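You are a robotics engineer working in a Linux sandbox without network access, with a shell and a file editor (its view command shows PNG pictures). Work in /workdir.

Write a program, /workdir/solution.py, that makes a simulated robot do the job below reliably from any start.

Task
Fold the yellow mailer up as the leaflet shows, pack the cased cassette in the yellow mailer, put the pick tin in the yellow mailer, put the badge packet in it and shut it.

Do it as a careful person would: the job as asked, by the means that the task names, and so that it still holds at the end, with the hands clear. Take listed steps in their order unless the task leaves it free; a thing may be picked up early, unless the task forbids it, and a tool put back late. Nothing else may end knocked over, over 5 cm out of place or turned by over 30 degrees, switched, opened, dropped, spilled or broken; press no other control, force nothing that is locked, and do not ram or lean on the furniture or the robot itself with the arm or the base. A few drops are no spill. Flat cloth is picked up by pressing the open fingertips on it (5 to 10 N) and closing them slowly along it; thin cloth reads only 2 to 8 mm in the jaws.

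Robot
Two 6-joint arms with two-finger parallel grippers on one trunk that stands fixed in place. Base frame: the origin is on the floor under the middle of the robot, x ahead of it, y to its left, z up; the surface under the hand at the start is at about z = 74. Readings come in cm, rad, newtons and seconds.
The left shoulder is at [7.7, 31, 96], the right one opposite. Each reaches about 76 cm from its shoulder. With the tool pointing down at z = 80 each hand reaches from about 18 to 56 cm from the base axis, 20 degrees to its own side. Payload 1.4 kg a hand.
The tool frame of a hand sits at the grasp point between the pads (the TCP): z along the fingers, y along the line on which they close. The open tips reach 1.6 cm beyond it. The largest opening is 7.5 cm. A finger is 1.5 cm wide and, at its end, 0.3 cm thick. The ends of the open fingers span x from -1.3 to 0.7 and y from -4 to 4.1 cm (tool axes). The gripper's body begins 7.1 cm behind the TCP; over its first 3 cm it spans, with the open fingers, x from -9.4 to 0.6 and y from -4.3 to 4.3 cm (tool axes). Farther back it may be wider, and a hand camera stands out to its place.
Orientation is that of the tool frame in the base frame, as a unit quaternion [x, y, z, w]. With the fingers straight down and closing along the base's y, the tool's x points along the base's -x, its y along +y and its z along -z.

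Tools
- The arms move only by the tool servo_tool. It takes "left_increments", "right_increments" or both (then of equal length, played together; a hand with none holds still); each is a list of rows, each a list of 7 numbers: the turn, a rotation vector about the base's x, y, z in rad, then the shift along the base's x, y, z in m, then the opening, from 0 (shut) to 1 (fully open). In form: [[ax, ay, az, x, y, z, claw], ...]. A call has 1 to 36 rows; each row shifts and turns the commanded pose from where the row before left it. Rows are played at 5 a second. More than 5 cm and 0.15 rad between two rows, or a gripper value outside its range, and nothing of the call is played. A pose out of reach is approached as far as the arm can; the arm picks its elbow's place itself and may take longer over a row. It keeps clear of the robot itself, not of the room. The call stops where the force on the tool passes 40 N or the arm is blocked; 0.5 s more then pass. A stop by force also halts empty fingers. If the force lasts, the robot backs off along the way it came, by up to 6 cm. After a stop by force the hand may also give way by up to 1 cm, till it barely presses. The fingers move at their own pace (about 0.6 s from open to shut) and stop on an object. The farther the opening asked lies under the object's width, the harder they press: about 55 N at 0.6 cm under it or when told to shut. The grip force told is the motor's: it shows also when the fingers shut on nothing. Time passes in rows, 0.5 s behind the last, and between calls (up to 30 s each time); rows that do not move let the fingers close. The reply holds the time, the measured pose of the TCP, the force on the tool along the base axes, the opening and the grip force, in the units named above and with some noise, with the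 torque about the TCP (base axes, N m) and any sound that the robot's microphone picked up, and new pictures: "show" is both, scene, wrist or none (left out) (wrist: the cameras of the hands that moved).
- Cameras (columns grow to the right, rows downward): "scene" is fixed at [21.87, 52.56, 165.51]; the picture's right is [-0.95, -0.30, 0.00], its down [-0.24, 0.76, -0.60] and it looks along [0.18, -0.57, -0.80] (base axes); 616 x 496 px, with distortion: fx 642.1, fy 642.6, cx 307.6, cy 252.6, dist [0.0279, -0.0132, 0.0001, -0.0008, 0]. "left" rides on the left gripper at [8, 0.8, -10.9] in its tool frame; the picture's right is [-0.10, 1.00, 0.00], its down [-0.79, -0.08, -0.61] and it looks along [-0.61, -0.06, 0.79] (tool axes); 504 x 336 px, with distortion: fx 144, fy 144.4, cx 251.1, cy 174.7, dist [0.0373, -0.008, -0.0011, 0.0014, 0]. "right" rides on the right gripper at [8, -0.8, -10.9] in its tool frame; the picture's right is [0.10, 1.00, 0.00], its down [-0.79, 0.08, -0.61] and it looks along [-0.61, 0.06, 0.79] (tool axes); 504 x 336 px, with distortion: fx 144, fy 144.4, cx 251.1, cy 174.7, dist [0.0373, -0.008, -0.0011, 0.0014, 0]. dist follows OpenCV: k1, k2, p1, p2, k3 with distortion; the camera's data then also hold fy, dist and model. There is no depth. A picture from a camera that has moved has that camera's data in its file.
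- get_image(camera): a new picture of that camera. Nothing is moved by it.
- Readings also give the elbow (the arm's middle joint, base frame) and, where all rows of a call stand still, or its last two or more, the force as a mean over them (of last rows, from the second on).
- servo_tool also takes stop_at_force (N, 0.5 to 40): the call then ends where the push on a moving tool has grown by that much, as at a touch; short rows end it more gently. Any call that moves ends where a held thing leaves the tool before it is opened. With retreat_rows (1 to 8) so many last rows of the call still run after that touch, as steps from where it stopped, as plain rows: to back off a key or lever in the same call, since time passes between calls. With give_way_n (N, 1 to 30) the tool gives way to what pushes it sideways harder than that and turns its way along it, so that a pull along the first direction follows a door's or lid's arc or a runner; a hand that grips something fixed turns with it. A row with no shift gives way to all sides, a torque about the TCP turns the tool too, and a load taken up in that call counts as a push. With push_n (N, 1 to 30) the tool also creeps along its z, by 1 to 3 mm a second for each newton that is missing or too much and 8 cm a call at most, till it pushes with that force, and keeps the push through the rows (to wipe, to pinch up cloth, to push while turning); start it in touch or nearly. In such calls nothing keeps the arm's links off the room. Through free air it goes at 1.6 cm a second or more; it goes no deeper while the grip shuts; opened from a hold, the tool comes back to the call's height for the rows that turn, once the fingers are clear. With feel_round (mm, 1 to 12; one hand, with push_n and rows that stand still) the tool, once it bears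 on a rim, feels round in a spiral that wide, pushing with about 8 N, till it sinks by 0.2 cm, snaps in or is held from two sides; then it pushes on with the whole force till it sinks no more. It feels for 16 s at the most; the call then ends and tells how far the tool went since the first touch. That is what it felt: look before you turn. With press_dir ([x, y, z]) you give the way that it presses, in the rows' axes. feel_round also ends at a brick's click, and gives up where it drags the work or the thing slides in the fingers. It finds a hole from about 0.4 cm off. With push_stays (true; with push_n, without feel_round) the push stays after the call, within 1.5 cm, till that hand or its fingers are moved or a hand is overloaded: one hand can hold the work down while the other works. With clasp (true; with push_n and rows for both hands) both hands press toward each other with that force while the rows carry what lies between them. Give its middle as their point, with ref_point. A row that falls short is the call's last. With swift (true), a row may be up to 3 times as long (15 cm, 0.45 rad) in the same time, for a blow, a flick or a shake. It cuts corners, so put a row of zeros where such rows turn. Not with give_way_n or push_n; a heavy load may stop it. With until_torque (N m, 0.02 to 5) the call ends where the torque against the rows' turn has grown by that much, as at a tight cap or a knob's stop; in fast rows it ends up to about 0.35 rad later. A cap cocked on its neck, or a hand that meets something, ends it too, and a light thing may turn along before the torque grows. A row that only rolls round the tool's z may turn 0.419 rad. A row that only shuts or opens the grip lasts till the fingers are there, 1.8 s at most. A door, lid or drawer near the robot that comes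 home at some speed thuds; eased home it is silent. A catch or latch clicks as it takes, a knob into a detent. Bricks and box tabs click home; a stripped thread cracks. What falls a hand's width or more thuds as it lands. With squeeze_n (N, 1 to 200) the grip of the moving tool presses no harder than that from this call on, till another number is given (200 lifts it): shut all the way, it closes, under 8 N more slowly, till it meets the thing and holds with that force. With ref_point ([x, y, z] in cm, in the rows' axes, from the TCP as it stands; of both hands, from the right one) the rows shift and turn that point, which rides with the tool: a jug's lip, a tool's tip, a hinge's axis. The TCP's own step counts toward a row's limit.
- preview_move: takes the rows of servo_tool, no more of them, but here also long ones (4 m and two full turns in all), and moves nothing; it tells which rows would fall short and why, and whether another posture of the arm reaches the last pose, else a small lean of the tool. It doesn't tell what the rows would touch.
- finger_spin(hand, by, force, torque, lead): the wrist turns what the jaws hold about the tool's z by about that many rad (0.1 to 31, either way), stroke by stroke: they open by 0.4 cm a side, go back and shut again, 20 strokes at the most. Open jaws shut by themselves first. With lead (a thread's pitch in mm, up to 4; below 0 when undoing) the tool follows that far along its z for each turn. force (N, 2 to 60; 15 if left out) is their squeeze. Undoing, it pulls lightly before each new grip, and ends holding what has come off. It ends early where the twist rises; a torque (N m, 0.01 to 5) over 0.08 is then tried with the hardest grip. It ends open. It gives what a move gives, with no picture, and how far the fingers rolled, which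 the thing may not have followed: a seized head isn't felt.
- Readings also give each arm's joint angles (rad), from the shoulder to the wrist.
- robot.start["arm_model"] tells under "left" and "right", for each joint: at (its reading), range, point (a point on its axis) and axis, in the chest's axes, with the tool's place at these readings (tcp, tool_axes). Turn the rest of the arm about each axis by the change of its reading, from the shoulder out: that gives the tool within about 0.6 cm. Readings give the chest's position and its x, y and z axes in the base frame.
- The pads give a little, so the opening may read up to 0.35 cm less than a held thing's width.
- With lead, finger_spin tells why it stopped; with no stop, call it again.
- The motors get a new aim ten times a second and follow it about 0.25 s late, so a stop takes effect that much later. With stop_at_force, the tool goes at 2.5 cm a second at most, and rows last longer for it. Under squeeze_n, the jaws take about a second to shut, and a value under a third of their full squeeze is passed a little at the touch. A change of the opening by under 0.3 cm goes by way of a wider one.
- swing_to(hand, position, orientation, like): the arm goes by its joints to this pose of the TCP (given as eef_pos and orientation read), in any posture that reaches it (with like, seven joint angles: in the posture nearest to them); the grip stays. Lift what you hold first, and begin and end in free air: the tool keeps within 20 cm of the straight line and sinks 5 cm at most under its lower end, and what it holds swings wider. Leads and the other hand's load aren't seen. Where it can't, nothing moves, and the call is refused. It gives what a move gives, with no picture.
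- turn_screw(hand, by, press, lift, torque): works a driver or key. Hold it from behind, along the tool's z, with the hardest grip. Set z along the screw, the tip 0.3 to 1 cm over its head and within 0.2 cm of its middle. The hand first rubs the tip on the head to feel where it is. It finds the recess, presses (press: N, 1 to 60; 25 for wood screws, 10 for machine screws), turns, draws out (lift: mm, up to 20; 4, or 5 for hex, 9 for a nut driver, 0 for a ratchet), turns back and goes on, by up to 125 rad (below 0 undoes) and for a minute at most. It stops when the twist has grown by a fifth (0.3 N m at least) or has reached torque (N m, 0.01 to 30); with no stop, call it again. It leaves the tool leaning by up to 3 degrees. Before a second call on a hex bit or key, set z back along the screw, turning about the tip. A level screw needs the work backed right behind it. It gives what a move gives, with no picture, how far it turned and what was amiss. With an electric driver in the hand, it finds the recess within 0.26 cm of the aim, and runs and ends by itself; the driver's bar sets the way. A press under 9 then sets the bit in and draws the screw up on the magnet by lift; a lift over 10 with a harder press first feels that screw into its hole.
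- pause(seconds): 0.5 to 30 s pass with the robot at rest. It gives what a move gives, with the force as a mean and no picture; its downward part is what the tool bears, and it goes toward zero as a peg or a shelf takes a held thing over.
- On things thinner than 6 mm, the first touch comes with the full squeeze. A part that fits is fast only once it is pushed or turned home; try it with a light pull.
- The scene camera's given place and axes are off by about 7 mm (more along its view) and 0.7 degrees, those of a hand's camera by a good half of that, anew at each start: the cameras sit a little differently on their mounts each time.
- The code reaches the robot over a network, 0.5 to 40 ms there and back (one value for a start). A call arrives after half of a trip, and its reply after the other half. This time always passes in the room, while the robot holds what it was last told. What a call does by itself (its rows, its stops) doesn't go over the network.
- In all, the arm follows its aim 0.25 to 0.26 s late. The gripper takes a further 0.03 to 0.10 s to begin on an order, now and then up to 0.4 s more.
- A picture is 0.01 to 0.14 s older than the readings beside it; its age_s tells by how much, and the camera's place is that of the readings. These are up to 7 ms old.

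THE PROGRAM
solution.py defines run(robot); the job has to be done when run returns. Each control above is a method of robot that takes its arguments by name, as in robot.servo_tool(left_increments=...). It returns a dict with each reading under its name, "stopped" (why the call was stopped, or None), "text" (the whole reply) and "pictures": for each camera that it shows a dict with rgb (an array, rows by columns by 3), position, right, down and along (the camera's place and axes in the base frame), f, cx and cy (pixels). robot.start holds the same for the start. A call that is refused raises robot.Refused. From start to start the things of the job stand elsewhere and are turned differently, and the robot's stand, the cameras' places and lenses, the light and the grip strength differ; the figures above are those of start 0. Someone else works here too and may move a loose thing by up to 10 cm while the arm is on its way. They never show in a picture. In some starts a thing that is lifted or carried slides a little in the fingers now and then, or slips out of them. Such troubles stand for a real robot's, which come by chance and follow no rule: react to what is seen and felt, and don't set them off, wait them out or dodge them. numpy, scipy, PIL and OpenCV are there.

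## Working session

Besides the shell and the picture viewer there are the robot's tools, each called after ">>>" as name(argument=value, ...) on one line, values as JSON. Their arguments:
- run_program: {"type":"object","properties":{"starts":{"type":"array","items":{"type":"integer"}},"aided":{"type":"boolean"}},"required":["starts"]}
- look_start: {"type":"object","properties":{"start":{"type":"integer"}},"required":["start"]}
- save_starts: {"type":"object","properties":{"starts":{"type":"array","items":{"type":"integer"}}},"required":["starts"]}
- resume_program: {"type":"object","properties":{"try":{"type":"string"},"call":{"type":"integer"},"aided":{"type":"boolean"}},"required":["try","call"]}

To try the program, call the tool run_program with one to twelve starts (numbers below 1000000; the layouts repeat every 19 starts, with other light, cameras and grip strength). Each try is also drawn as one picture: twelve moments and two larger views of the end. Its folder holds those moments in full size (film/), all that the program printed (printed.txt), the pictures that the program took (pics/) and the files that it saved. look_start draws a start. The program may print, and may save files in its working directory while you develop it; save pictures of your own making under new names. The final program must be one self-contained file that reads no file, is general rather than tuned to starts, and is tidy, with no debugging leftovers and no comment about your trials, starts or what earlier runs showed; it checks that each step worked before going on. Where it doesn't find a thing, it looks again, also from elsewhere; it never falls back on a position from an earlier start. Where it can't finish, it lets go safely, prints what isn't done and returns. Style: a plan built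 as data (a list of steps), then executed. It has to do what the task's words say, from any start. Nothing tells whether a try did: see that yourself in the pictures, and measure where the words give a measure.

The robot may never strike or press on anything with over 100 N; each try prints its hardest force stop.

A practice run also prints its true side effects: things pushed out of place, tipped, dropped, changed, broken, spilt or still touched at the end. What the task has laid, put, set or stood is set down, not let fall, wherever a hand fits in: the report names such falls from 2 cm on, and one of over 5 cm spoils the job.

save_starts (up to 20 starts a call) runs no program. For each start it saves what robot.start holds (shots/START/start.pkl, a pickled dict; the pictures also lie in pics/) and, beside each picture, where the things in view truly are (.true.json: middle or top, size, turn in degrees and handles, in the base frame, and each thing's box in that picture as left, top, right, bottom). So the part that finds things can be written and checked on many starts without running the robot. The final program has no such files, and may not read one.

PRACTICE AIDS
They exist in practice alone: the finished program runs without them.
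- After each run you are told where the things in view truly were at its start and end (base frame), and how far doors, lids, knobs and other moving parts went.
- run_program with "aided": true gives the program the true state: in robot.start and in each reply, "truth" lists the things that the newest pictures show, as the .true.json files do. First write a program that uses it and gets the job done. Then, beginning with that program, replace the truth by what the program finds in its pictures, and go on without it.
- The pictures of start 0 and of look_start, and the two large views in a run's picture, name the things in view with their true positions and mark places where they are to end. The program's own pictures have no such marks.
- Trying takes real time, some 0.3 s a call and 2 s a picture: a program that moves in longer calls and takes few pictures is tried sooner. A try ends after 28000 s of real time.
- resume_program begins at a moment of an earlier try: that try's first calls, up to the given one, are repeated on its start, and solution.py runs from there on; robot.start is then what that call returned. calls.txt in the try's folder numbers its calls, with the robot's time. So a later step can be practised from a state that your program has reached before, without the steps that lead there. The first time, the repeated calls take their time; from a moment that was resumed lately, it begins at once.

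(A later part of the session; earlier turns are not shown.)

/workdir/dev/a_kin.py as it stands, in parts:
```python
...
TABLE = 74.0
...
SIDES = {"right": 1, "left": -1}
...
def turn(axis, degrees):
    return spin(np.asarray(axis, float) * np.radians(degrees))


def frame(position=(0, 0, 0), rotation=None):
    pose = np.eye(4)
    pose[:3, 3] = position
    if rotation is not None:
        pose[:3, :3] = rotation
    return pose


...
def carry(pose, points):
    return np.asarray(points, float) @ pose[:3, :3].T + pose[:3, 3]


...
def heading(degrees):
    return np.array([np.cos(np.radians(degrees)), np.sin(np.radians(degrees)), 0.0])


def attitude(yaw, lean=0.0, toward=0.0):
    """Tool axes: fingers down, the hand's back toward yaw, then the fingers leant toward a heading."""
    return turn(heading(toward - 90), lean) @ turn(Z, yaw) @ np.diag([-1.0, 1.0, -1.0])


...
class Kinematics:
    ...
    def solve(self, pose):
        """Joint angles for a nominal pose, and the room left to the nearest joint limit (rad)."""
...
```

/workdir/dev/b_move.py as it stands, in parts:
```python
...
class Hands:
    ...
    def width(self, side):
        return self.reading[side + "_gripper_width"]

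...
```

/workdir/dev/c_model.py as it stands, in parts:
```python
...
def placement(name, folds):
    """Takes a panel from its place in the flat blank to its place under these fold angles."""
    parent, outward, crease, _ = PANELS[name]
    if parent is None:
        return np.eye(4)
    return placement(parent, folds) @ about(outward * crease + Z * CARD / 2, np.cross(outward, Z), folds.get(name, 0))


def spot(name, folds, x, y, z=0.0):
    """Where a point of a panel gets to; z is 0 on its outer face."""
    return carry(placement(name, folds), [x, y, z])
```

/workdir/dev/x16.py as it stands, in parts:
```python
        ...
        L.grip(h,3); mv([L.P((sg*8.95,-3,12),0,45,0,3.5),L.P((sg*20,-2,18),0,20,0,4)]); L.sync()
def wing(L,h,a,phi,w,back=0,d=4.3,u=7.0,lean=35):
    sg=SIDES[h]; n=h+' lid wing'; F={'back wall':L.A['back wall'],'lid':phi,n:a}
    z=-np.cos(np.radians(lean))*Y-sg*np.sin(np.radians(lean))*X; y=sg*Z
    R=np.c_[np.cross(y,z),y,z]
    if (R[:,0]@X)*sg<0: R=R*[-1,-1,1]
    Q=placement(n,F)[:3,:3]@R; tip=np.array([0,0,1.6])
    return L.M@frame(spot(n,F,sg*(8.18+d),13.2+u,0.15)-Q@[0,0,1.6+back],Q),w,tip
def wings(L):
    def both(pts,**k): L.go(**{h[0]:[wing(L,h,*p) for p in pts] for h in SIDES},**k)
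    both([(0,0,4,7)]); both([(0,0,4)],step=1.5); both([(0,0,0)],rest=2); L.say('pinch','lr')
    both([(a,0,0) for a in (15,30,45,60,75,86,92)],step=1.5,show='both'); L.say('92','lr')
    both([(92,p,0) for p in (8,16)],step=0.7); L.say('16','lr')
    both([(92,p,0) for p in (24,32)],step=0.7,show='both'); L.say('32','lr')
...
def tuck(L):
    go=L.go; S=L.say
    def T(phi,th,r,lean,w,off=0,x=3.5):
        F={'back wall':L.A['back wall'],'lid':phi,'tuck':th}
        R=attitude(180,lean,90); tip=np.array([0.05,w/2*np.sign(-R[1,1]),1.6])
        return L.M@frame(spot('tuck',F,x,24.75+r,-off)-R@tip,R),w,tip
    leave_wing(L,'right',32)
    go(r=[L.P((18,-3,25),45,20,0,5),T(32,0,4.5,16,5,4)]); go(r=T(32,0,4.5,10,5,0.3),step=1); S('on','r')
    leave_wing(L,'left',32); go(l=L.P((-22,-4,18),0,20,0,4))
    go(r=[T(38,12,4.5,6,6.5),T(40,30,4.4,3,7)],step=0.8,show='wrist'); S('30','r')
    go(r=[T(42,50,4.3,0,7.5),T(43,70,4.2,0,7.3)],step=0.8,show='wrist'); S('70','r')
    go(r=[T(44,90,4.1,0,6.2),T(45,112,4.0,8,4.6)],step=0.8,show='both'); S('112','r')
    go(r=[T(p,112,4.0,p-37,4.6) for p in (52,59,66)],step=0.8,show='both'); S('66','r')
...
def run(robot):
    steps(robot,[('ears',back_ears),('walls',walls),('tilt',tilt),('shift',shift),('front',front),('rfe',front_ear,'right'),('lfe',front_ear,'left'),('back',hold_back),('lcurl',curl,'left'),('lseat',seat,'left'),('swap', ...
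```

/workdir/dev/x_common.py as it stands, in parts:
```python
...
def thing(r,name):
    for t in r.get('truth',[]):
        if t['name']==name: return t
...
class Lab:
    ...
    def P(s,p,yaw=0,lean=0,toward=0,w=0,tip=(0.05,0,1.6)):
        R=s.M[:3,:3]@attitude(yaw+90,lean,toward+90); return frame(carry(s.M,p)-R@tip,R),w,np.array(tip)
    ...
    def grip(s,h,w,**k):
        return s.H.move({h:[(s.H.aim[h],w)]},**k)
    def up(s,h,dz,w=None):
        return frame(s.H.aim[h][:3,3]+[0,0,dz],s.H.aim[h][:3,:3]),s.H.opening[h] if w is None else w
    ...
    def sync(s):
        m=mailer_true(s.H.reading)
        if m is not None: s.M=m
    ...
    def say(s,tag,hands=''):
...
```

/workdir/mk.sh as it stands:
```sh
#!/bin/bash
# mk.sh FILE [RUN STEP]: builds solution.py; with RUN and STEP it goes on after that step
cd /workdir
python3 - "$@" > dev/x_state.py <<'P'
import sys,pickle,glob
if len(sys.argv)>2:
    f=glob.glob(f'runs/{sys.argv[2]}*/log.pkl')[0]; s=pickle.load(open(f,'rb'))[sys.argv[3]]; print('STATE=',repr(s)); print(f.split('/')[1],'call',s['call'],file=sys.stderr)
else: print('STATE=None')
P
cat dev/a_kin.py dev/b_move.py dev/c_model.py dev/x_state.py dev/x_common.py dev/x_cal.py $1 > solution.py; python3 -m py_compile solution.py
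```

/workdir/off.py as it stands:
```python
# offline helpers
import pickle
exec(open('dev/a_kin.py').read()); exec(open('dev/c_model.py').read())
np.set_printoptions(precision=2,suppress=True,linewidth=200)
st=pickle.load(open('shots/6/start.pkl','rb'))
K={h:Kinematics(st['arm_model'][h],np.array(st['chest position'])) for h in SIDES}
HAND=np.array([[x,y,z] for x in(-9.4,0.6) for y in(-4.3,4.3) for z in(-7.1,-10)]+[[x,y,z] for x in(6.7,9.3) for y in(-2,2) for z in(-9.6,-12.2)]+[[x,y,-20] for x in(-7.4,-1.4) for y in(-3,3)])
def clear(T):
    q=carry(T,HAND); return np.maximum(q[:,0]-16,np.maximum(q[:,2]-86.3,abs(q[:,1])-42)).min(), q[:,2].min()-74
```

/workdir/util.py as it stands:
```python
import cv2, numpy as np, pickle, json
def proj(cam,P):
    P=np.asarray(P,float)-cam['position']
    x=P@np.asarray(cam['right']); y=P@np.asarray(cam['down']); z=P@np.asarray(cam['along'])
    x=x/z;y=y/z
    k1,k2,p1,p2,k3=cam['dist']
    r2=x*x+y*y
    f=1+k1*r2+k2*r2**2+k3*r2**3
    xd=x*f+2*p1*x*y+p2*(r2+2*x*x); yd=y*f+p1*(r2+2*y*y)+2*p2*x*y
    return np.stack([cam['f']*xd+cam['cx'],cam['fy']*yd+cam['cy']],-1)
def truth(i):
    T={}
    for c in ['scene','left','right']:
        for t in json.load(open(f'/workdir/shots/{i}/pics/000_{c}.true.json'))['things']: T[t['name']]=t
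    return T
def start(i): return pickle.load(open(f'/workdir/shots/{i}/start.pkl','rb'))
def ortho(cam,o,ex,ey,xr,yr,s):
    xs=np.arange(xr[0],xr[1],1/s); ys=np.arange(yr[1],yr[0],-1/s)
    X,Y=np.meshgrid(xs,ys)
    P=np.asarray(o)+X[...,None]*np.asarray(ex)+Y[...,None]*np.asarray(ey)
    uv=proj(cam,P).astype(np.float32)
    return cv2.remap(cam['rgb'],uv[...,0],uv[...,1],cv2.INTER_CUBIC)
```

>>> resume_program(try="052_start6", call=157, aided=true)

```text
start 6: the program ran to its end; ended at 353 s after 17 calls; force stops 0; side effects: mailer right roll is still touched; mailer left roll is still touched; picture: runs/053_start6/film.png
truly, at the start (base frame, cm): yellow mailer middle [32.6, -3.9, 74.1], turned -103.0 degrees; cased cassette middle [50.3, -36.3, 77.4], turned -44.0 degrees; yellow mailer inside top [33.0, -3.9, 74.3], turned -103.0 degrees; pick tin middle [27.3, 22.3, 74.8], turned -118.0 degrees; badge packet middle [37.1, 27.4, 74.8], turned -1.0 degrees; yellow mailer right outer wall middle [29.5, -16.5, 74.1], turned to -0.0 degrees (shut 90.0, open 0.0); yellow mailer right wall top middle [28.6, -20.4, 74.1], turned to 0.0 degrees (shut 90.0, open 0.0); yellow mailer right back ear middle [39.0, -17.4, 74.1], turned to 0.0 degrees (shut 90.0, open 0.0); yellow mailer right front ear middle [20.7, -13.0, 74.1], turned to -0.0 degrees (shut 90.0, open 0.0); yellow mailer left front ear middle [26.1, 9.7, 74.1], turned to -0.0 degrees (shut 90.0, open 0.0); yellow mailer left wall top middle [36.5, 12.7, 74.1], turned to 0.0 degrees (shut 90.0, open 0.0); yellow mailer right inner wall middle [27.7, -24.2, 74.1], turned to 0.0 degrees (shut 90.0, open 0.0); yellow mailer left outer wall middle [35.6, 8.8, 74.1], turned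 to -0.0 degrees (shut 90.0, open 0.0); yellow mailer back wall middle [41.9, -6.1, 74.1], turned to -0.0 degrees (shut 90.0, open 0.0); yellow mailer left inner wall middle [37.4, 16.5, 74.1], turned to 0.0 degrees (shut 90.0, open 0.0); yellow mailer front wall middle [23.3, -1.6, 74.1], turned to -0.0 degrees (shut 90.0, open 0.0)
truly, at the end (base frame, cm): yellow mailer middle [24.9, -3.9, 78.6], turned -90.0 degrees; cased cassette middle [50.3, -36.3, 77.4], turned -44.0 degrees; pick tin middle [27.3, 22.3, 74.8], turned -118.0 degrees; badge packet middle [37.1, 27.4, 74.8], turned -1.0 degrees; yellow mailer right lid wing middle [17.0, -14.2, 88.4], turned to 39.5 degrees (shut 90.0, open 0.0); yellow mailer right wall top middle [19.3, -12.9, 83.3], turned to 94.8 degrees (shut 90.0, open 0.0); yellow mailer right back ear middle [24.2, -12.9, 83.3], turned to 89.5 degrees (shut 90.0, open 0.0); yellow mailer right outer wall middle [22.0, -13.2, 81.0], turned to 89.7 degrees (shut 90.0, open 0.0); yellow mailer right inner wall middle [22.1, -12.6, 81.0], turned to 85.4 degrees (shut 90.0, open 0.0); yellow mailer lid middle [17.7, -3.9, 90.0], turned to 15.6 degrees (shut 90.0, open 0.0); yellow mailer left outer wall middle [22.0, 5.5, 81.0], turned to 89.7 degrees (shut 90.0, open 0.0); yellow mailer left lid wing middle [16.9, 6.3, 88.3], turned to 41.9 degrees (shut 90.0, open 0.0); yellow mailer left inner wall middle [22.0, 4.7, 81.0], turned to 85.6 degrees (shut 90.0, open 0.0); yellow mailer back wall middle [25.8, -3.9, 85.5], turned to 91.0 degrees (shut 90.0, open 0.0); yellow mailer left wall top middle [19.3, 5.1, 83.3], turned to 93.8 degrees (shut 90.0, open 0.0); yellow mailer tuck flap middle [9.3, -3.9, 93.5], turned to 1.0 degrees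 (shut 90.0, open 0.0)
truly, parts that move: yellow mailer right outer wall turns from 90 (shut) to 0 (open) degrees: -0 at the start, -0 to 89.7 on the way, 89.7 at the end; yellow mailer right wall top turns from 90 (shut) to 0 (open) degrees: 0 at the start, 0 to 95.1 on the way, 94.8 at the end; yellow mailer right back ear turns from 90 (shut) to 0 (open) degrees: 0 at the start, 0 to 89.5 on the way, 89.5 at the end; yellow mailer right front ear turns from 90 (shut) to 0 (open) degrees: -0 at the start, -0 to 89.5 on the way, 89.5 at the end; yellow mailer left front ear turns from 90 (shut) to 0 (open) degrees: -0 at the start, -0 to 89.5 on the way, 89.5 at the end; yellow mailer left wall top turns from 90 (shut) to 0 (open) degrees: 0 at the start, 0 to 95.2 on the way, 93.8 at the end; yellow mailer right inner wall turns from 90 (shut) to 0 (open) degrees: 0 at the start, 0 to 90.1 on the way, 85.4 at the end; yellow mailer left outer wall turns from 90 (shut) to 0 (open) degrees: -0 at the start, -0 to 89.7 on the way, 89.7 at the end
# tuck
left wing[159] r(18.5,-4.1,14.0 F3,-2,-2 w2.5) rlw85 M-0.0,0.1,1,t2
on[161] r(4.1,-0.5,21.6 F-4,3,2 w5.0) tf3 M-0.0,0.1,1,t2
left wing[163] l(-18.2,-4.3,13.8 F4,4,-1 w2.5) l15 llw52 rlw50 M1.0,-6.2,-17,t0
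30[165] r(3.9,-4.2,19.0 F4,-5,0 w7.0) l20 lwt90 M0.5,-8.7,-13,t0
70[166] r(3.8,-5.3,15.3 F0,-1,1 w7.3) l18 tf1 rlw48 llw50 liw90 M0.5,-8.7,-13,t10
112[167] r(4.2,-3.4,12.2 F-1,3,1 w4.6) l14 M0.0,-12.1,4,t0
66[168] r(4.0,-4.5,8.5 F-1,2,1 w4.6) l20 M0.2,-15.1,1,t2
# press
over[170] r(3.7,-3.5,15.7 F-3,1,-0 w0.0) l15 M-0.1,-0.4,0,t57
LAG right 6.6
pressed[171] r(2.1,2.2,10.2 F5,10,21 w0.0) l23 bw91 rwt95 rlw38 riw85 fw91 lwt95 liw85 llw39 M-0.9,-1.2,0,t16
free[172] r(3.8,-3.3,15.5 F1,0,-2 w0.0) l16 llw42 M-0.5,0.0,0,t49
end[174] M-0.5,-0.1,0,t50
```

```bash
cd /workdir && python3 - <<'E'
from util import *
for i in range(19):
    T=truth(i)
    if i==0:
        for n in ('cased cassette','pick tin','badge packet'): print(T[n])
    o=''
    for n,b in (('cased cassette',(6,-30)),('pick tin',(6,30)),('badge packet',(6,30))):
        if n not in T: o+=' none |'; continue
        t=T[n]; d=np.array(t['centre'][:2])-b; az=np.degrees(np.arctan2(d[1],d[0]))
        o+=f" r{np.hypot(*d):.0f} az{az:.0f} rel{(t['yaw']-az+90)%180-90:.0f} |"
    print(i,o)
E
```

```text
{'name': 'cased cassette', 'centre': [44.9, -38.7, 77.4], 'size': [10.9, 6.9, 1.7], 'yaw': -26.0, 'tilt': 90, 'foot_top_z': [74.0, 80.9], 'box': [145, 139, 171, 186]}
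{'name': 'pick tin', 'centre': [66.3, 20.4, 74.8], 'size': [7.1, 4.7, 1.6], 'yaw': -179.0, 'tilt': 0, 'foot_top_z': [74.0, 75.6], 'box': [330, 206, 343, 216]}
{'name': 'badge packet', 'centre': [56.6, 25.4, 74.8], 'size': [7.0, 5.0, 1.6], 'yaw': 176.0, 'tilt': 0, 'foot_top_z': [74.0, 75.6], 'box': [347, 187, 375, 205]}
0  r40 az-13 rel-13 | r61 az-9 rel10 | r51 az-5 rel1 |
1  r38 az-2 rel7 | r52 az8 rel25 | r31 az14 rel-15 |
2  r52 az-13 rel22 | r42 az-13 rel-37 | r66 az-18 rel-28 |
3  r36 az-30 rel-4 | r40 az-32 rel-38 | r32 az-17 rel59 |
4  r47 az-10 rel26 | r49 az-26 rel30 | r24 az-23 rel20 |
5  r30 az-15 rel-1 | r27 az-6 rel-69 | r46 az-13 rel-29 |
6  r45 az-8 rel-36 | r23 az-20 rel82 | r31 az-5 rel4 |
7  r42 az-22 rel10 | r40 az-15 rel62 | r37 az-42 rel25 |
8  r52 az-1 rel-13 | r52 az3 rel22 | r38 az8 rel-7 |
9  r34 az-29 rel33 | r50 az-24 rel17 | r38 az-19 rel-7 |
10  r38 az1 rel-4 | r44 az6 rel-56 | r28 az6 rel44 |
11  r43 az-7 rel-8 | r37 az-7 rel79 | r28 az-19 rel76 |
12  r35 az-4 rel-37 | r54 az-10 rel15 | r42 az3 rel-86 |
13  r42 az-12 rel9 | r45 az-12 rel-52 | r16 az13 rel21 |
14  r43 az-17 rel-4 | r66 az-14 rel50 | r45 az-5 rel75 |
15  r46 az-8 rel10 | r53 az-19 rel-5 | r34 az-14 rel-31 |
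16  r40 az-28 rel30 | r43 az-17 rel-20 | r41 az-37 rel57 |
17  r29 az-20 rel31 | r23 az-50 rel68 | r28 az-10 rel-32 |
18  r46 az-15 rel14 | r35 az-21 rel33 | r50 az-26 rel4 |
```

```bash
cd /workdir && python3 - <<'E'
s=open('dev/x16.py').read()
s=s.replace("def wing(L,h,a","""def item(L,n):
    t=thing(L.H.reading,n)
    if t is None: L.grip('left',L.H.opening['left'],show='both'); t=thing(L.H.reading,n)
    return np.array(t['centre']),t['yaw']
def cassette(L):
    c,yaw=np.array([50.3,-36.3,77.4]),-44; go=L.go; tip=np.array([0,0,1.6])
    def G(z,w): R=attitude(yaw,0,0); return frame(np.r_[c[:2],TABLE+z]-R@tip,R),w,tip
    go(r=[G(14,5)]); go(r=G(4.4,5),step=2); L.grip('right',0,squeeze_n=25,rest=2); L.say('grip','r')
    go(r=G(16,0),step=2)
    def B(y,z,lean,w): R=attitude(180,lean,90); return L.M@frame(np.array([0,y,z])+R@[0,0,-4.4]-R@tip,R),w,tip
    go(r=[L.P((16,-2,17),90,10,0,0),B(1,11,8,0)]); go(r=[B(3,5,7,0),B(3.9,0.3,6,0)],step=1.5); L.say('in','r')
    print(thing(L.H.reading,'cased cassette'))
    go(r=B(3.9,0.3,6,3)); go(r=[B(3.7,3.5,8,3),B(1,11,10,3)],step=1.5,squeeze_n=200); go(r=L.P((20,-3,18),0,20,0,5),show='both'); L.say('out'); print(thing(L.H.reading,'cased cassette'))
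def flat(L,n,c,yaw,x):
    go=L.go; tip=np.array([0,0,1.6])
    def G(z,w): R=attitude(yaw,26,yaw); return frame(np.r_[c,TABLE+z]-R@tip,R),w,tip
    go(l=G(12,7.5)); go(l=G(0.55,7.5),step=2); L.grip('left',0,squeeze_n=25,rest=2); L.say('grip','l')
    go(l=G(12,0),step=2)
    B=lambda y,z,w:L.P((x,y,z),0,26,0,w,tip)
    go(l=[L.P((-18,-2,13),0,26,0,0,tip),B(-1.2,11,0)]); go(l=B(-0.9,0.7,0),step=1.5); L.say('in','l')
    w=L.H.width('left')+0.8; go(l=B(-0.9,0.7,w)); go(l=B(-1.2,11,w),step=2,squeeze_n=200); go(l=L.P((-20,-3,16),0,20,0,5),show='both'); L.say('out'); print(thing(L.H.reading,n),thing(L.H.reading,'cased cassette'))
def crease(L):
    go=L.go; S=L.say
    go(l=wing(L,'left',0,0,4,7,lean=48)); go(l=wing(L,'left',0,0,4,lean=48),step=1.5); L.grip('left',0,rest=2)
    def T(th,r,lean,off=0,x=3.5):
        F={'back wall':L.A['back wall'],'tuck':th}
        R=attitude(180,lean,90); tip=np.array([0.05,0,1.6])
        return L.M@frame(spot('tuck',F,x,24.75+r,-off)-R@tip,R),0,tip
    go(r=[L.P((16,0,28),60,35,0,0),T(0,9,32,1.5)]); go(r=T(0,5,26,1.5),step=1.5); S('behind','r')
    go(r=[T(a,4.7,22-a/8,0.3) for a in (10,25,40,55)],step=1,show='wrist'); S('55','lr')
    go(r=[T(a,4.5,22-a/8,0.2) for a in (70,82,94)],step=1,show='both'); S('94','lr')
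    go(r=[T(a,4.5,22-a/8,0.3) for a in (70,45)]+[T(30,8,25,1)],step=1.5); go(r=L.P((20,0,27),30,35,0,4),show='both'); S('off')
def wing(L,h,a""")
s=s.replace("d=4.3,u=7.0,lean=35","d=4.5,u=7.0,lean=48")
s=s.replace("    both([(0,0,4,7)]); both([(0,0,4)],step=1.5); both([(0,0,0)],rest=2)","    L.go(r=wing(L,'right',0,0,4,7)); L.go(r=wing(L,'right',0,0,4),step=1.5); both([(0,0,0)],rest=2)")
s=s.replace("""go(r=[L.P((18,-3,25),45,20,0,5),T(32,0,4.5,16,5,4)]); go(r=T(32,0,4.5,10,5,0.3),step=1)""","""go(r=[L.P((20,-3,23),45,20,0,5),T(32,45,4.2,10,7,4)]); go(r=T(32,50,4.2,5,7,0.2),step=1)""")
s=s.replace("""    go(r=[T(38,12,4.5,6,6.5),T(40,30,4.4,3,7)],step=0.8,show='wrist'); S('30','r')
    go(r=[T(42,50,4.3,0,7.5),T(43,70,4.2,0,7.3)]""","""    go(r=[T(38,58,4.2,0,7.5),T(43,70,4.2,0,7.3)]""")
s=s.replace("('centre',centre),","('centre',centre),('cassette',cassette),('tin',flat,'pick tin',(27.3,22.3),62,3.2),('packet',flat,'badge packet',(37.1,27.4),-1,-3.2),('crease',crease),")
open('dev/x16.py','w').write(s)
E
./mk.sh dev/x16.py 051 centre
```

```text
051_start6 call 151
```

>>> resume_program(try="051_start6", call=151, aided=true)

```text
start 6: the program ran to its end; ended at 387 s after 43 calls; force stops 0; side effects: mailer left dust is still touched; picture: runs/054_start6/film.png
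truly, at the start (base frame, cm): yellow mailer middle [32.6, -3.9, 74.1], turned -103.0 degrees; cased cassette middle [50.3, -36.3, 77.4], turned -44.0 degrees; yellow mailer inside top [33.0, -3.9, 74.3], turned -103.0 degrees; pick tin middle [27.3, 22.3, 74.8], turned -118.0 degrees; badge packet middle [37.1, 27.4, 74.8], turned -1.0 degrees; yellow mailer right outer wall middle [29.5, -16.5, 74.1], turned to -0.0 degrees (shut 90.0, open 0.0); yellow mailer right wall top middle [28.6, -20.4, 74.1], turned to 0.0 degrees (shut 90.0, open 0.0); yellow mailer right back ear middle [39.0, -17.4, 74.1], turned to 0.0 degrees (shut 90.0, open 0.0); yellow mailer right front ear middle [20.7, -13.0, 74.1], turned to -0.0 degrees (shut 90.0, open 0.0); yellow mailer left front ear middle [26.1, 9.7, 74.1], turned to -0.0 degrees (shut 90.0, open 0.0); yellow mailer left wall top middle [36.5, 12.7, 74.1], turned to 0.0 degrees (shut 90.0, open 0.0); yellow mailer right inner wall middle [27.7, -24.2, 74.1], turned to 0.0 degrees (shut 90.0, open 0.0); yellow mailer left outer wall middle [35.6, 8.8, 74.1], turned to -0.0 degrees (shut 90.0, open 0.0); yellow mailer back wall middle [41.9, -6.1, 74.1], turned to -0.0 degrees (shut 90.0, open 0.0); yellow mailer left inner wall middle [37.4, 16.5, 74.1], turned to 0.0 degrees (shut 90.0, open 0.0); yellow mailer front wall middle [23.3, -1.6, 74.1], turned to -0.0 degrees (shut 90.0, open 0.0)
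truly, at the end (base frame, cm): yellow mailer middle [38.3, -3.6, 74.3], turned -101.0 degrees; cased cassette middle [41.6, -4.6, 78.0], turned 79.0 degrees; yellow mailer inside top [38.7, -3.7, 74.5], turned -101.0 degrees; badge packet middle [37.9, 0.0, 75.2], turned -11.0 degrees; yellow mailer left lid wing middle [41.1, 4.4, 85.6], turned to 88.2 degrees (shut 90.0, open 0.0); yellow mailer left wall top middle [39.9, 5.3, 81.6], turned to 84.1 degrees (shut 90.0, open 0.0); yellow mailer right lid wing middle [38.0, -12.1, 85.6], turned to 84.8 degrees (shut 90.0, open 0.0); yellow mailer right wall top middle [36.5, -12.4, 81.7], turned to 89.3 degrees (shut 90.0, open 0.0); yellow mailer right front ear middle [33.1, -11.8, 78.0], turned to 89.5 degrees (shut 90.0, open 0.0); yellow mailer left front ear middle [36.5, 6.0, 77.9], turned to 89.5 degrees (shut 90.0, open 0.0); yellow mailer left inner wall middle [39.9, 4.9, 78.0], turned to 95.3 degrees (shut 90.0, open 0.0); yellow mailer left outer wall middle [40.0, 5.6, 77.9], turned to 89.6 degrees (shut 90.0, open 0.0); yellow mailer right inner wall middle [36.6, -12.0, 78.1], turned to 90.1 degrees (shut 90.0, open 0.0); yellow mailer right outer wall middle [36.5, -12.7, 78.0], turned to 89.6 degrees (shut 90.0, open 0.0); yellow mailer lid middle [41.9, -4.2, 86.8], turned to 29.7 degrees (shut 90.0, open 0.0); yellow mailer right back ear middle [40.0, -13.1, 78.1], turned to 89.5 degrees (shut 90.0, open 0.0)
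truly, parts that move: yellow mailer right outer wall turns from 90 (shut) to 0 (open) degrees: -0 at the start, -0 to 89.6 on the way, 89.6 at the end; yellow mailer right wall top turns from 90 (shut) to 0 (open) degrees: 0 at the start, 0 to 89.4 on the way, 89.3 at the end; yellow mailer right back ear turns from 90 (shut) to 0 (open) degrees: 0 at the start, 0 to 89.5 on the way, 89.5 at the end; yellow mailer right front ear turns from 90 (shut) to 0 (open) degrees: -0 at the start, -0 to 89.5 on the way, 89.5 at the end; yellow mailer left front ear turns from 90 (shut) to 0 (open) degrees: -0 at the start, -0 to 89.5 on the way, 89.5 at the end; yellow mailer left wall top turns from 90 (shut) to 0 (open) degrees: 0 at the start, 0 to 84.1 on the way, 84.1 at the end; yellow mailer right inner wall turns from 90 (shut) to 0 (open) degrees: 0 at the start, 0 to 90.1 on the way, 90.1 at the end; yellow mailer left outer wall turns from 90 (shut) to 0 (open) degrees: -0 at the start, -0 to 89.6 on the way, 89.6 at the end
# cassette
grip[154] r(32.2,11.0,4.2 F-1,1,-0 w1.6) M0.0,-0.2,0,t0
in[157] r(0.6,2.9,4.5 F1,-1,2 w1.6) M-0.0,0.1,-2,t0
{'name': 'cased cassette', 'centre': [42.4, -5.2, 78.0], 'size': [10.9, 6.9, 1.7], 'yaw': 90.0, 'tilt': 84, 'foot_top_z': [74.4, 81.6]}
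out[160] M-0.0,0.1,-2,t0
{'name': 'cased cassette', 'centre': [42.8, -5.2, 77.7], 'size': [10.9, 6.9, 1.7], 'yaw': 89.0, 'tilt': 90, 'foot_top_z': [74.3, 81.2]}
# tin
grip[163] l(-26.4,-14.2,0.3 F-0,0,0 w4.7)
in[166] l(3.2,-1.5,0.6 F0,0,2 w4.7)
out[169] M0.2,-0.1,1,t0
{'name': 'pick tin', 'centre': [37.7, -7.6, 75.1], 'size': [7.1, 4.7, 1.6], 'yaw': 175.0, 'tilt': 0, 'foot_top_z': [74.3, 75.9]} {'name': 'cased cassette', 'centre': [42.7, -5.3, 77.7], 'size': [10.9, 6.9, 1.7], 'yaw': 90.0, 'tilt': 90, 'foot_top_z': [74.3, 81.2]}
# packet
grip[172] l(-32.2,-4.0,0.4 F1,0,1 w4.9)
in[175] l(-3.6,-1.2,1.2 F-2,-2,4 w4.8)
out[178] M-0.4,-0.2,-2,t0
{'name': 'badge packet', 'centre': [38.5, -0.9, 75.1], 'size': [7.0, 5.0, 1.6], 'yaw': -4.0, 'tilt': 0, 'foot_top_z': [74.3, 75.9]} {'name': 'cased cassette', 'centre': [42.7, -5.0, 77.7], 'size': [10.9, 6.9, 1.7], 'yaw': 86.0, 'tilt': 90, 'foot_top_z': [74.3, 81.2]}
# crease
behind[183] r(4.0,9.0,24.2 F-1,0,3 w0.0) l1
55[184] r(3.6,5.5,24.0 F-1,3,6 w0.0) l(-12.8,6.4,14.3 F1,-8,-0 w0.2) llw8 tf9 M-1.0,-1.4,-9,t0
LAG right 4.1
94[185] r(3.6,5.0,22.8 F1,1,11 w0.0) l(-12.8,6.4,14.3 F-0,-0,-1 w0.2) tf18 M-1.0,-1.4,-9,t0
off[187] tf6 M-1.0,-1.5,-9,t0
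# wings
pinch[190] r(13.4,6.7,14.5 F0,1,-0 w0.2) l(-12.8,6.6,14.5 F-0,2,1 w0.2) llw-1
92[191] r(8.2,2.1,14.8 F3,-1,-0 w0.2) l(-7.9,2.0,14.7 F-1,-3,-1 w0.2) llw88 rlw94 M0.3,0.3,2,t0
16[192] r(8.3,0.3,13.4 F0,-0,2 w0.2) l(-7.8,0.3,13.3 F2,4,1 w0.2) l14 M0.3,0.5,2,t0
32[193] r(8.3,-1.1,11.5 F-1,-2,4 w0.2) l(-7.9,-1.2,11.4 F0,1,2 w0.2) rlw95 l30 M0.3,0.5,2,t1
# tuck
FAIL Trouble("right hand out of reach, approached as far as the arm can: row 3 (row 3: the arm would meet the robot's body; short by 0.3 cm and 0.0 rad)") [('run', 595), ('steps', 392), ('tuck', 582)]
```

```bash
cd /workdir && python3 - <<'E'
s=open('dev/x16.py').read()
a=s.index("def crease(L)"); b=s.index("def wing(L,h,a")
s=s[:a]+'''def crease(L):
    go=L.go; S=L.say
    G=lambda z,w:L.P((-8.95,0.5,z),0,40,0,w)
    go(l=[L.P((-8.95,-3,11),0,40,0,3.2),G(4,3.2)],step=2); L.grip('left',0,rest=2); L.M=frame((42,-4,TABLE),turn(Z,-90)); go(l=G(4,0),step=1.5); S('moved','l'); L.sync()
    def T(phi,th,w,back=0,ah=None,beta=35):
        F={'back wall':L.A['back wall'],'lid':phi,'tuck':th}
        z=-heading(90-beta); R=np.c_[np.cross(Z,z),Z,z]; tip=np.array([0,0,1.6])
        Q=placement('tuck',{**F,'tuck':th if ah is None else ah})[:3,:3]@R
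        return L.M@frame(spot('tuck',F,4,24.75+4.2,0.15)-Q@[0,0,1.6+back],Q),w,tip
    go(r=T(0,0,5,5.5,15)); go(r=T(0,0,5,0,12),step=1.5); go(r=T(3,6,0),rest=2); S('pinch','r')
    go(r=[T(3,a,0) for a in (*range(20,91,14),94)],step=1.5,show='both'); S('94','lr')
    go(r=[T(0,a,0) for a in (80,65,48)],step=1.5); go(r=[T(0,48,4),T(0,48,4,5)],step=2); S('off')
    L.grip('left',3.2); go(l=[L.P((-8.95,-3,11),0,40,0,3.2),L.P((-20,-3,16),0,30,0,4)],r=[L.up('right',1),L.P((20,-3,22),0,30,0,4)],show='both'); S('free')
'''+s[b:]
s=s.replace("L.go(r=wing(L,'right',0,0,4,7)); L.go(r=wing(L,'right',0,0,4),step=1.5); both([(0,0,0)],rest=2)","both([(0,0,4,7)]); both([(0,0,4)],step=1.5); both([(0,0,0)],rest=2)")
open('dev/x16.py','w').write(s)
E
./mk.sh dev/x16.py 054 packet
cat > t1.py <<'E'
exec(open('off.py').read())
M=frame((42,-4,74),turn(Z,-90))
def T(phi,th,w,back=0,ah=None,beta=35):
        F={'back wall':87.5,'lid':phi,'tuck':th}
        z=-heading(90-beta); R=np.c_[np.cross(Z,z),Z,z]; tip=np.array([0,0,1.6])
        Q=placement('tuck',{**F,'tuck':th if ah is None else ah})[:3,:3]@R
        return M@frame(spot('tuck',F,4,24.75+4.2,0.15)-Q@[0,0,1.6+back],Q)
for p in (T(0,0,5,5.5,15),T(0,0,5,0,12),T(3,6,0),T(3,50,0),T(3,94,0),T(0,48,4,5)): print(p[:3,3],p[:3,0],K['right'].solve(p))
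E
python3 t1.py
```

```text
[ 47.65 -12.07 102.86] [ 0.12 -0.82 -0.56] (array([ 0.3 ,  0.41,  1.2 ,  1.13,  1.05, -1.23]), np.float64(0.4028524318550113))
[48.69 -8.92 98.47] [ 0.09 -0.82 -0.57] (array([ 0.36,  0.51,  1.21,  1.03,  1.06, -1.16]), np.float64(0.5054905187643088))
[47.49 -8.92 98.47] [ 0.06 -0.82 -0.57] (array([ 0.36,  0.51,  1.21,  1.08,  1.04, -1.15]), np.float64(0.4531110919368315))
[43.87 -8.92 96.5 ] [ 0.44 -0.82 -0.36] (array([ 0.54, -0.04,  2.33, -0.17,  1.4 , -1.23]), np.float64(0.722287164419301))
[42.62 -8.92 92.56] [ 0.57 -0.82  0.05] (array([ 0.64,  0.71,  2.71, -1.92,  1.59, -1.62]), np.float64(-0.38095882740615683))
[ 41.87 -11.79  99.72] [ 0.41 -0.82 -0.4 ] (array([ 0.47, -0.19,  2.26,  0.13,  1.32, -1.24]), np.float64(0.7908784118190875))054_start6 call 178
```

```bash
cd /workdir && cat > t1.py <<'E'
exec(open('off.py').read())
def T(M,phi,th,beta,x=4):
        F={'back wall':87.5,'lid':phi,'tuck':th}
        z=-heading(90-beta); R=np.c_[np.cross(Z,z),Z,z]
        Q=placement('tuck',F)[:3,:3]@R
        return M@frame(spot('tuck',F,x,24.75+4.2,0.15)-Q@[0,0,1.6],Q)
for xc,yc in ((40,-4),(42,-4),(42,2),(44,-4),(44,2)):
    M=frame((xc,yc,74),turn(Z,-90)); o=[]
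    for phi in (0,-10):
      for beta in (0,20,35,50):
        o.append(max(th for th in range(30,130,2) if K['right'].solve(T(M,phi,th,beta))[1]>0.05))
    print(xc,yc,o)
E
python3 t1.py
```

```text
40 -4 [90, 88, 84, 84, 102, 98, 96, 94]
42 -4 [92, 88, 86, 86, 102, 98, 96, 96]
42 2 [94, 90, 88, 88, 104, 102, 100, 98]
44 -4 [92, 88, 86, 86, 102, 100, 98, 98]
44 2 [94, 92, 90, 88, 106, 102, 100, 100]
```

```bash
cd /workdir && sed -i 's/\[T(3,a,0) for a in (\*range(20,91,14),94)\]/[T(3-a\/8.4,a,0) for a in (*range(20,91,14),92)]/; s/go(r=\[T(0,a,0) for a in (80,65,48)\]/go(r=[T(-(a-48)\/6,a,0) for a in (80,65,48)]/' dev/x16.py && ./mk.sh dev/x16.py 054 packet
```

```text
054_start6 call 178
```

>>> resume_program(try="054_start6", call=178, aided=true)

```text
start 6: the program ran to its end; ended at 378 s after 11 calls; force stops 0; side effects: none; picture: runs/055_start6/film.png
truly, at the start (base frame, cm): yellow mailer middle [32.6, -3.9, 74.1], turned -103.0 degrees; cased cassette middle [50.3, -36.3, 77.4], turned -44.0 degrees; yellow mailer inside top [33.0, -3.9, 74.3], turned -103.0 degrees; pick tin middle [27.3, 22.3, 74.8], turned -118.0 degrees; badge packet middle [37.1, 27.4, 74.8], turned -1.0 degrees; yellow mailer right outer wall middle [29.5, -16.5, 74.1], turned to -0.0 degrees (shut 90.0, open 0.0); yellow mailer right wall top middle [28.6, -20.4, 74.1], turned to 0.0 degrees (shut 90.0, open 0.0); yellow mailer right back ear middle [39.0, -17.4, 74.1], turned to 0.0 degrees (shut 90.0, open 0.0); yellow mailer right front ear middle [20.7, -13.0, 74.1], turned to -0.0 degrees (shut 90.0, open 0.0); yellow mailer left front ear middle [26.1, 9.7, 74.1], turned to -0.0 degrees (shut 90.0, open 0.0); yellow mailer left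 wall top middle [36.5, 12.7, 74.1], turned to 0.0 degrees (shut 90.0, open 0.0); yellow mailer right inner wall middle [27.7, -24.2, 74.1], turned to 0.0 degrees (shut 90.0, open 0.0); yellow mailer left outer wall middle [35.6, 8.8, 74.1], turned to -0.0 degrees (shut 90.0, open 0.0); yellow mailer back wall middle [41.9, -6.1, 74.1], turned to -0.0 degrees (shut 90.0, open 0.0); yellow mailer left inner wall middle [37.4, 16.5, 74.1], turned to 0.0 degrees (shut 90.0, open 0.0); yellow mailer front wall middle [23.3, -1.6, 74.1], turned to -0.0 degrees (shut 90.0, open 0.0)
truly, at the end (base frame, cm): yellow mailer middle [41.8, -3.9, 74.1], turned -92.0 degrees; cased cassette middle [45.3, -4.4, 77.7], turned 88.0 degrees; yellow mailer inside top [42.2, -3.9, 74.3], turned -92.0 degrees; pick tin middle [40.1, -6.9, 75.1], turned 175.0 degrees; badge packet middle [40.9, -0.5, 75.1], turned -2.0 degrees; yellow mailer left wall top middle [42.1, 5.1, 81.5], turned to 82.7 degrees (shut 90.0, open 0.0); yellow mailer left lid wing middle [49.5, 6.8, 87.1], turned to 0.0 degrees (shut 90.0, open 0.0); yellow mailer left front ear middle [38.7, 5.3, 77.8], turned to 89.5 degrees (shut 90.0, open 0.0); yellow mailer left outer wall middle [42.2, 5.5, 77.8], turned to 89.6 degrees (shut 90.0, open 0.0); yellow mailer left inner wall middle [42.1, 4.8, 77.9], turned to 96.7 degrees (shut 90.0, open 0.0); yellow mailer left back ear middle [45.8, 5.0, 77.9], turned to 89.5 degrees (shut 90.0, open 0.0); yellow mailer right lid wing middle [48.7, -15.0, 87.1], turned to 0.1 degrees (shut 90.0, open 0.0); yellow mailer right wall top middle [41.5, -12.9, 81.5], turned to 89.3 degrees (shut 90.0, open 0.0); yellow mailer tuck flap middle [47.7, -4.1, 95.4], turned to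 45.1 degrees (shut 90.0, open 0.0); yellow mailer right front ear middle [38.1, -12.8, 77.8], turned to 89.5 degrees (shut 90.0, open 0.0); yellow mailer lid middle [49.1, -4.1, 87.1], turned to -0.4 degrees (shut 90.0, open 0.0)
truly, parts that move: yellow mailer right outer wall turns from 90 (shut) to 0 (open) degrees: -0 at the start, -0 to 89.6 on the way, 89.6 at the end; yellow mailer right wall top turns from 90 (shut) to 0 (open) degrees: 0 at the start, 0 to 89.4 on the way, 89.3 at the end; yellow mailer right back ear turns from 90 (shut) to 0 (open) degrees: 0 at the start, 0 to 89.5 on the way, 89.5 at the end; yellow mailer right front ear turns from 90 (shut) to 0 (open) degrees: -0 at the start, -0 to 89.5 on the way, 89.5 at the end; yellow mailer left front ear turns from 90 (shut) to 0 (open) degrees: -0 at the start, -0 to 90 on the way, 89.5 at the end; yellow mailer left wall top turns from 90 (shut) to 0 (open) degrees: 0 at the start, 0 to 84.1 on the way, 82.7 at the end; yellow mailer right inner wall turns from 90 (shut) to 0 (open) degrees: 0 at the start, 0 to 90.1 on the way, 90.1 at the end; yellow mailer left outer wall turns from 90 (shut) to 0 (open) degrees: -0 at the start, -0 to 90.3 on the way, 89.6 at the end
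# crease
moved[181] l(-8.7,-0.2,4.0 F-2,-3,0 w0.8) M0.5,-0.5,-2,t0
pinch[184] r(4.7,6.2,23.2 F0,-1,-0 w0.2) tf8 l3
94[185] r(4.6,4.4,19.6 F2,-1,5 w0.2) l(-9.6,0.2,4.0 F-2,-1,0 w0.8) tf91 l-4 bw84 M-0.6,0.3,0,t0
off[187] tf45 l-0 M-0.6,0.3,0,t0
free[189] M-0.6,0.3,0,t0
# wings
FAIL Trouble('the left hand cannot reach [51. 15. 94.] (array([ 0.12,  1.09,  0.42,  1.74,  0.74, -1.47]), np.float64(-0.20413443310275015))') [('run', 597), ('steps', 392), ('wings', 571)]
```

```bash
cd /workdir && cat > t1.py <<'E'
exec(open('off.py').read())
def wing(M,h,a,phi,d=4.5,u=7.0,lean=48,back=0,ah=None):
    sg=SIDES[h]; n=h+' lid wing'; F={'back wall':87,'lid':phi,n:a}
    z=-np.cos(np.radians(lean))*Y-sg*np.sin(np.radians(lean))*X; y=sg*Z
    R=np.c_[np.cross(y,z),y,z]
    if (R[:,0]@X)*sg<0: R=R*[-1,-1,1]
    Q=placement(n,{**F,n:a if ah is None else ah})[:3,:3]@R
    return M@frame(spot(n,F,sg*(8.18+d),13.2+u,0.15)-Q@[0,0,1.6+back],Q)
for xc,yc in ((40,-4),(42,-4),(42,0),(44,-4),(44,0),(42,4)):
    M=frame((xc,yc,74),turn(Z,-90)); print(xc,yc)
    for h in SIDES:
        print(' ',h,[(round(K[h].solve(T)[1],2),round(clear(T)[0],1)) for T in [wing(M,h,0,0,back=5,ah=18),wing(M,h,0,0,ah=18),wing(M,h,15,0),wing(M,h,93,0),wing(M,h,93,32),wing(M,h,93,32,back=3.5)]],carry(wing(M,h,93,32,back=3.5),[-4.4,0,-16.7]))
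E
python3 t1.py | sed 's/np.float64//g'
```

```text
40 -4
  right [((0.73), (22.8)), ((0.78), (23.8)), ((0.76), (23.4)), ((0.89), (9.7)), ((0.29), (5.2)), ((0.22), (3.9))] [ 18.72 -11.25  94.58]
  left [((0.82), (22.8)), ((0.86), (23.8)), ((0.84), (23.4)), ((0.98), (9.7)), ((0.52), (5.2)), ((0.43), (3.9))] [18.72  3.25 94.58]
42 -4
  right [((0.7), (24.8)), ((0.78), (25.8)), ((0.76), (25.4)), ((0.96), (11.7)), ((0.34), (5.2)), ((0.26), (5.9))] [ 20.72 -11.25  94.58]
  left [((0.82), (24.8)), ((0.86), (25.8)), ((0.83), (25.4)), ((1.0), (11.7)), ((0.56), (5.2)), ((0.48), (5.9))] [20.72  3.25 94.58]
42 0
  right [((0.78), (24.8)), ((0.81), (25.8)), ((0.79), (25.4)), ((1.05), (11.7)), ((0.47), (5.2)), ((0.41), (5.9))] [20.72 -7.25 94.58]
  left [((0.78), (24.8)), ((0.81), (25.8)), ((0.79), (25.4)), ((1.05), (11.7)), ((0.47), (5.2)), ((0.41), (5.9))] [20.72  7.25 94.58]
44 -4
  right [((0.66), (26.8)), ((0.77), (27.8)), ((0.76), (27.4)), ((1.03), (13.7)), ((0.35), (6.1)), ((0.31), (6.0))] [ 22.72 -11.25  94.58]
  left [((0.82), (26.8)), ((0.85), (27.8)), ((0.83), (27.4)), ((1.02), (13.7)), ((0.59), (6.1)), ((0.53), (6.0))] [22.72  3.25 94.58]
44 0
  right [((0.77), (26.8)), ((0.81), (27.8)), ((0.79), (27.4)), ((1.07), (13.7)), ((0.47), (6.1)), ((0.45), (6.0))] [22.72 -7.25 94.58]
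  left [((0.77), (26.8)), ((0.81), (27.8)), ((0.79), (27.4)), ((1.07), (13.7)), ((0.47), (6.1)), ((0.45), (6.0))] [22.72  7.25 94.58]
42 4
  right [((0.82), (24.8)), ((0.86), (25.8)), ((0.83), (25.4)), ((1.0), (11.7)), ((0.56), (5.2)), ((0.48), (5.9))] [20.72 -3.25 94.58]
  left [((0.7), (24.8)), ((0.78), (25.8)), ((0.76), (25.4)), ((0.96), (11.7)), ((0.34), (5.2)), ((0.26), (5.9))] [20.72 11.25 94.58]
```

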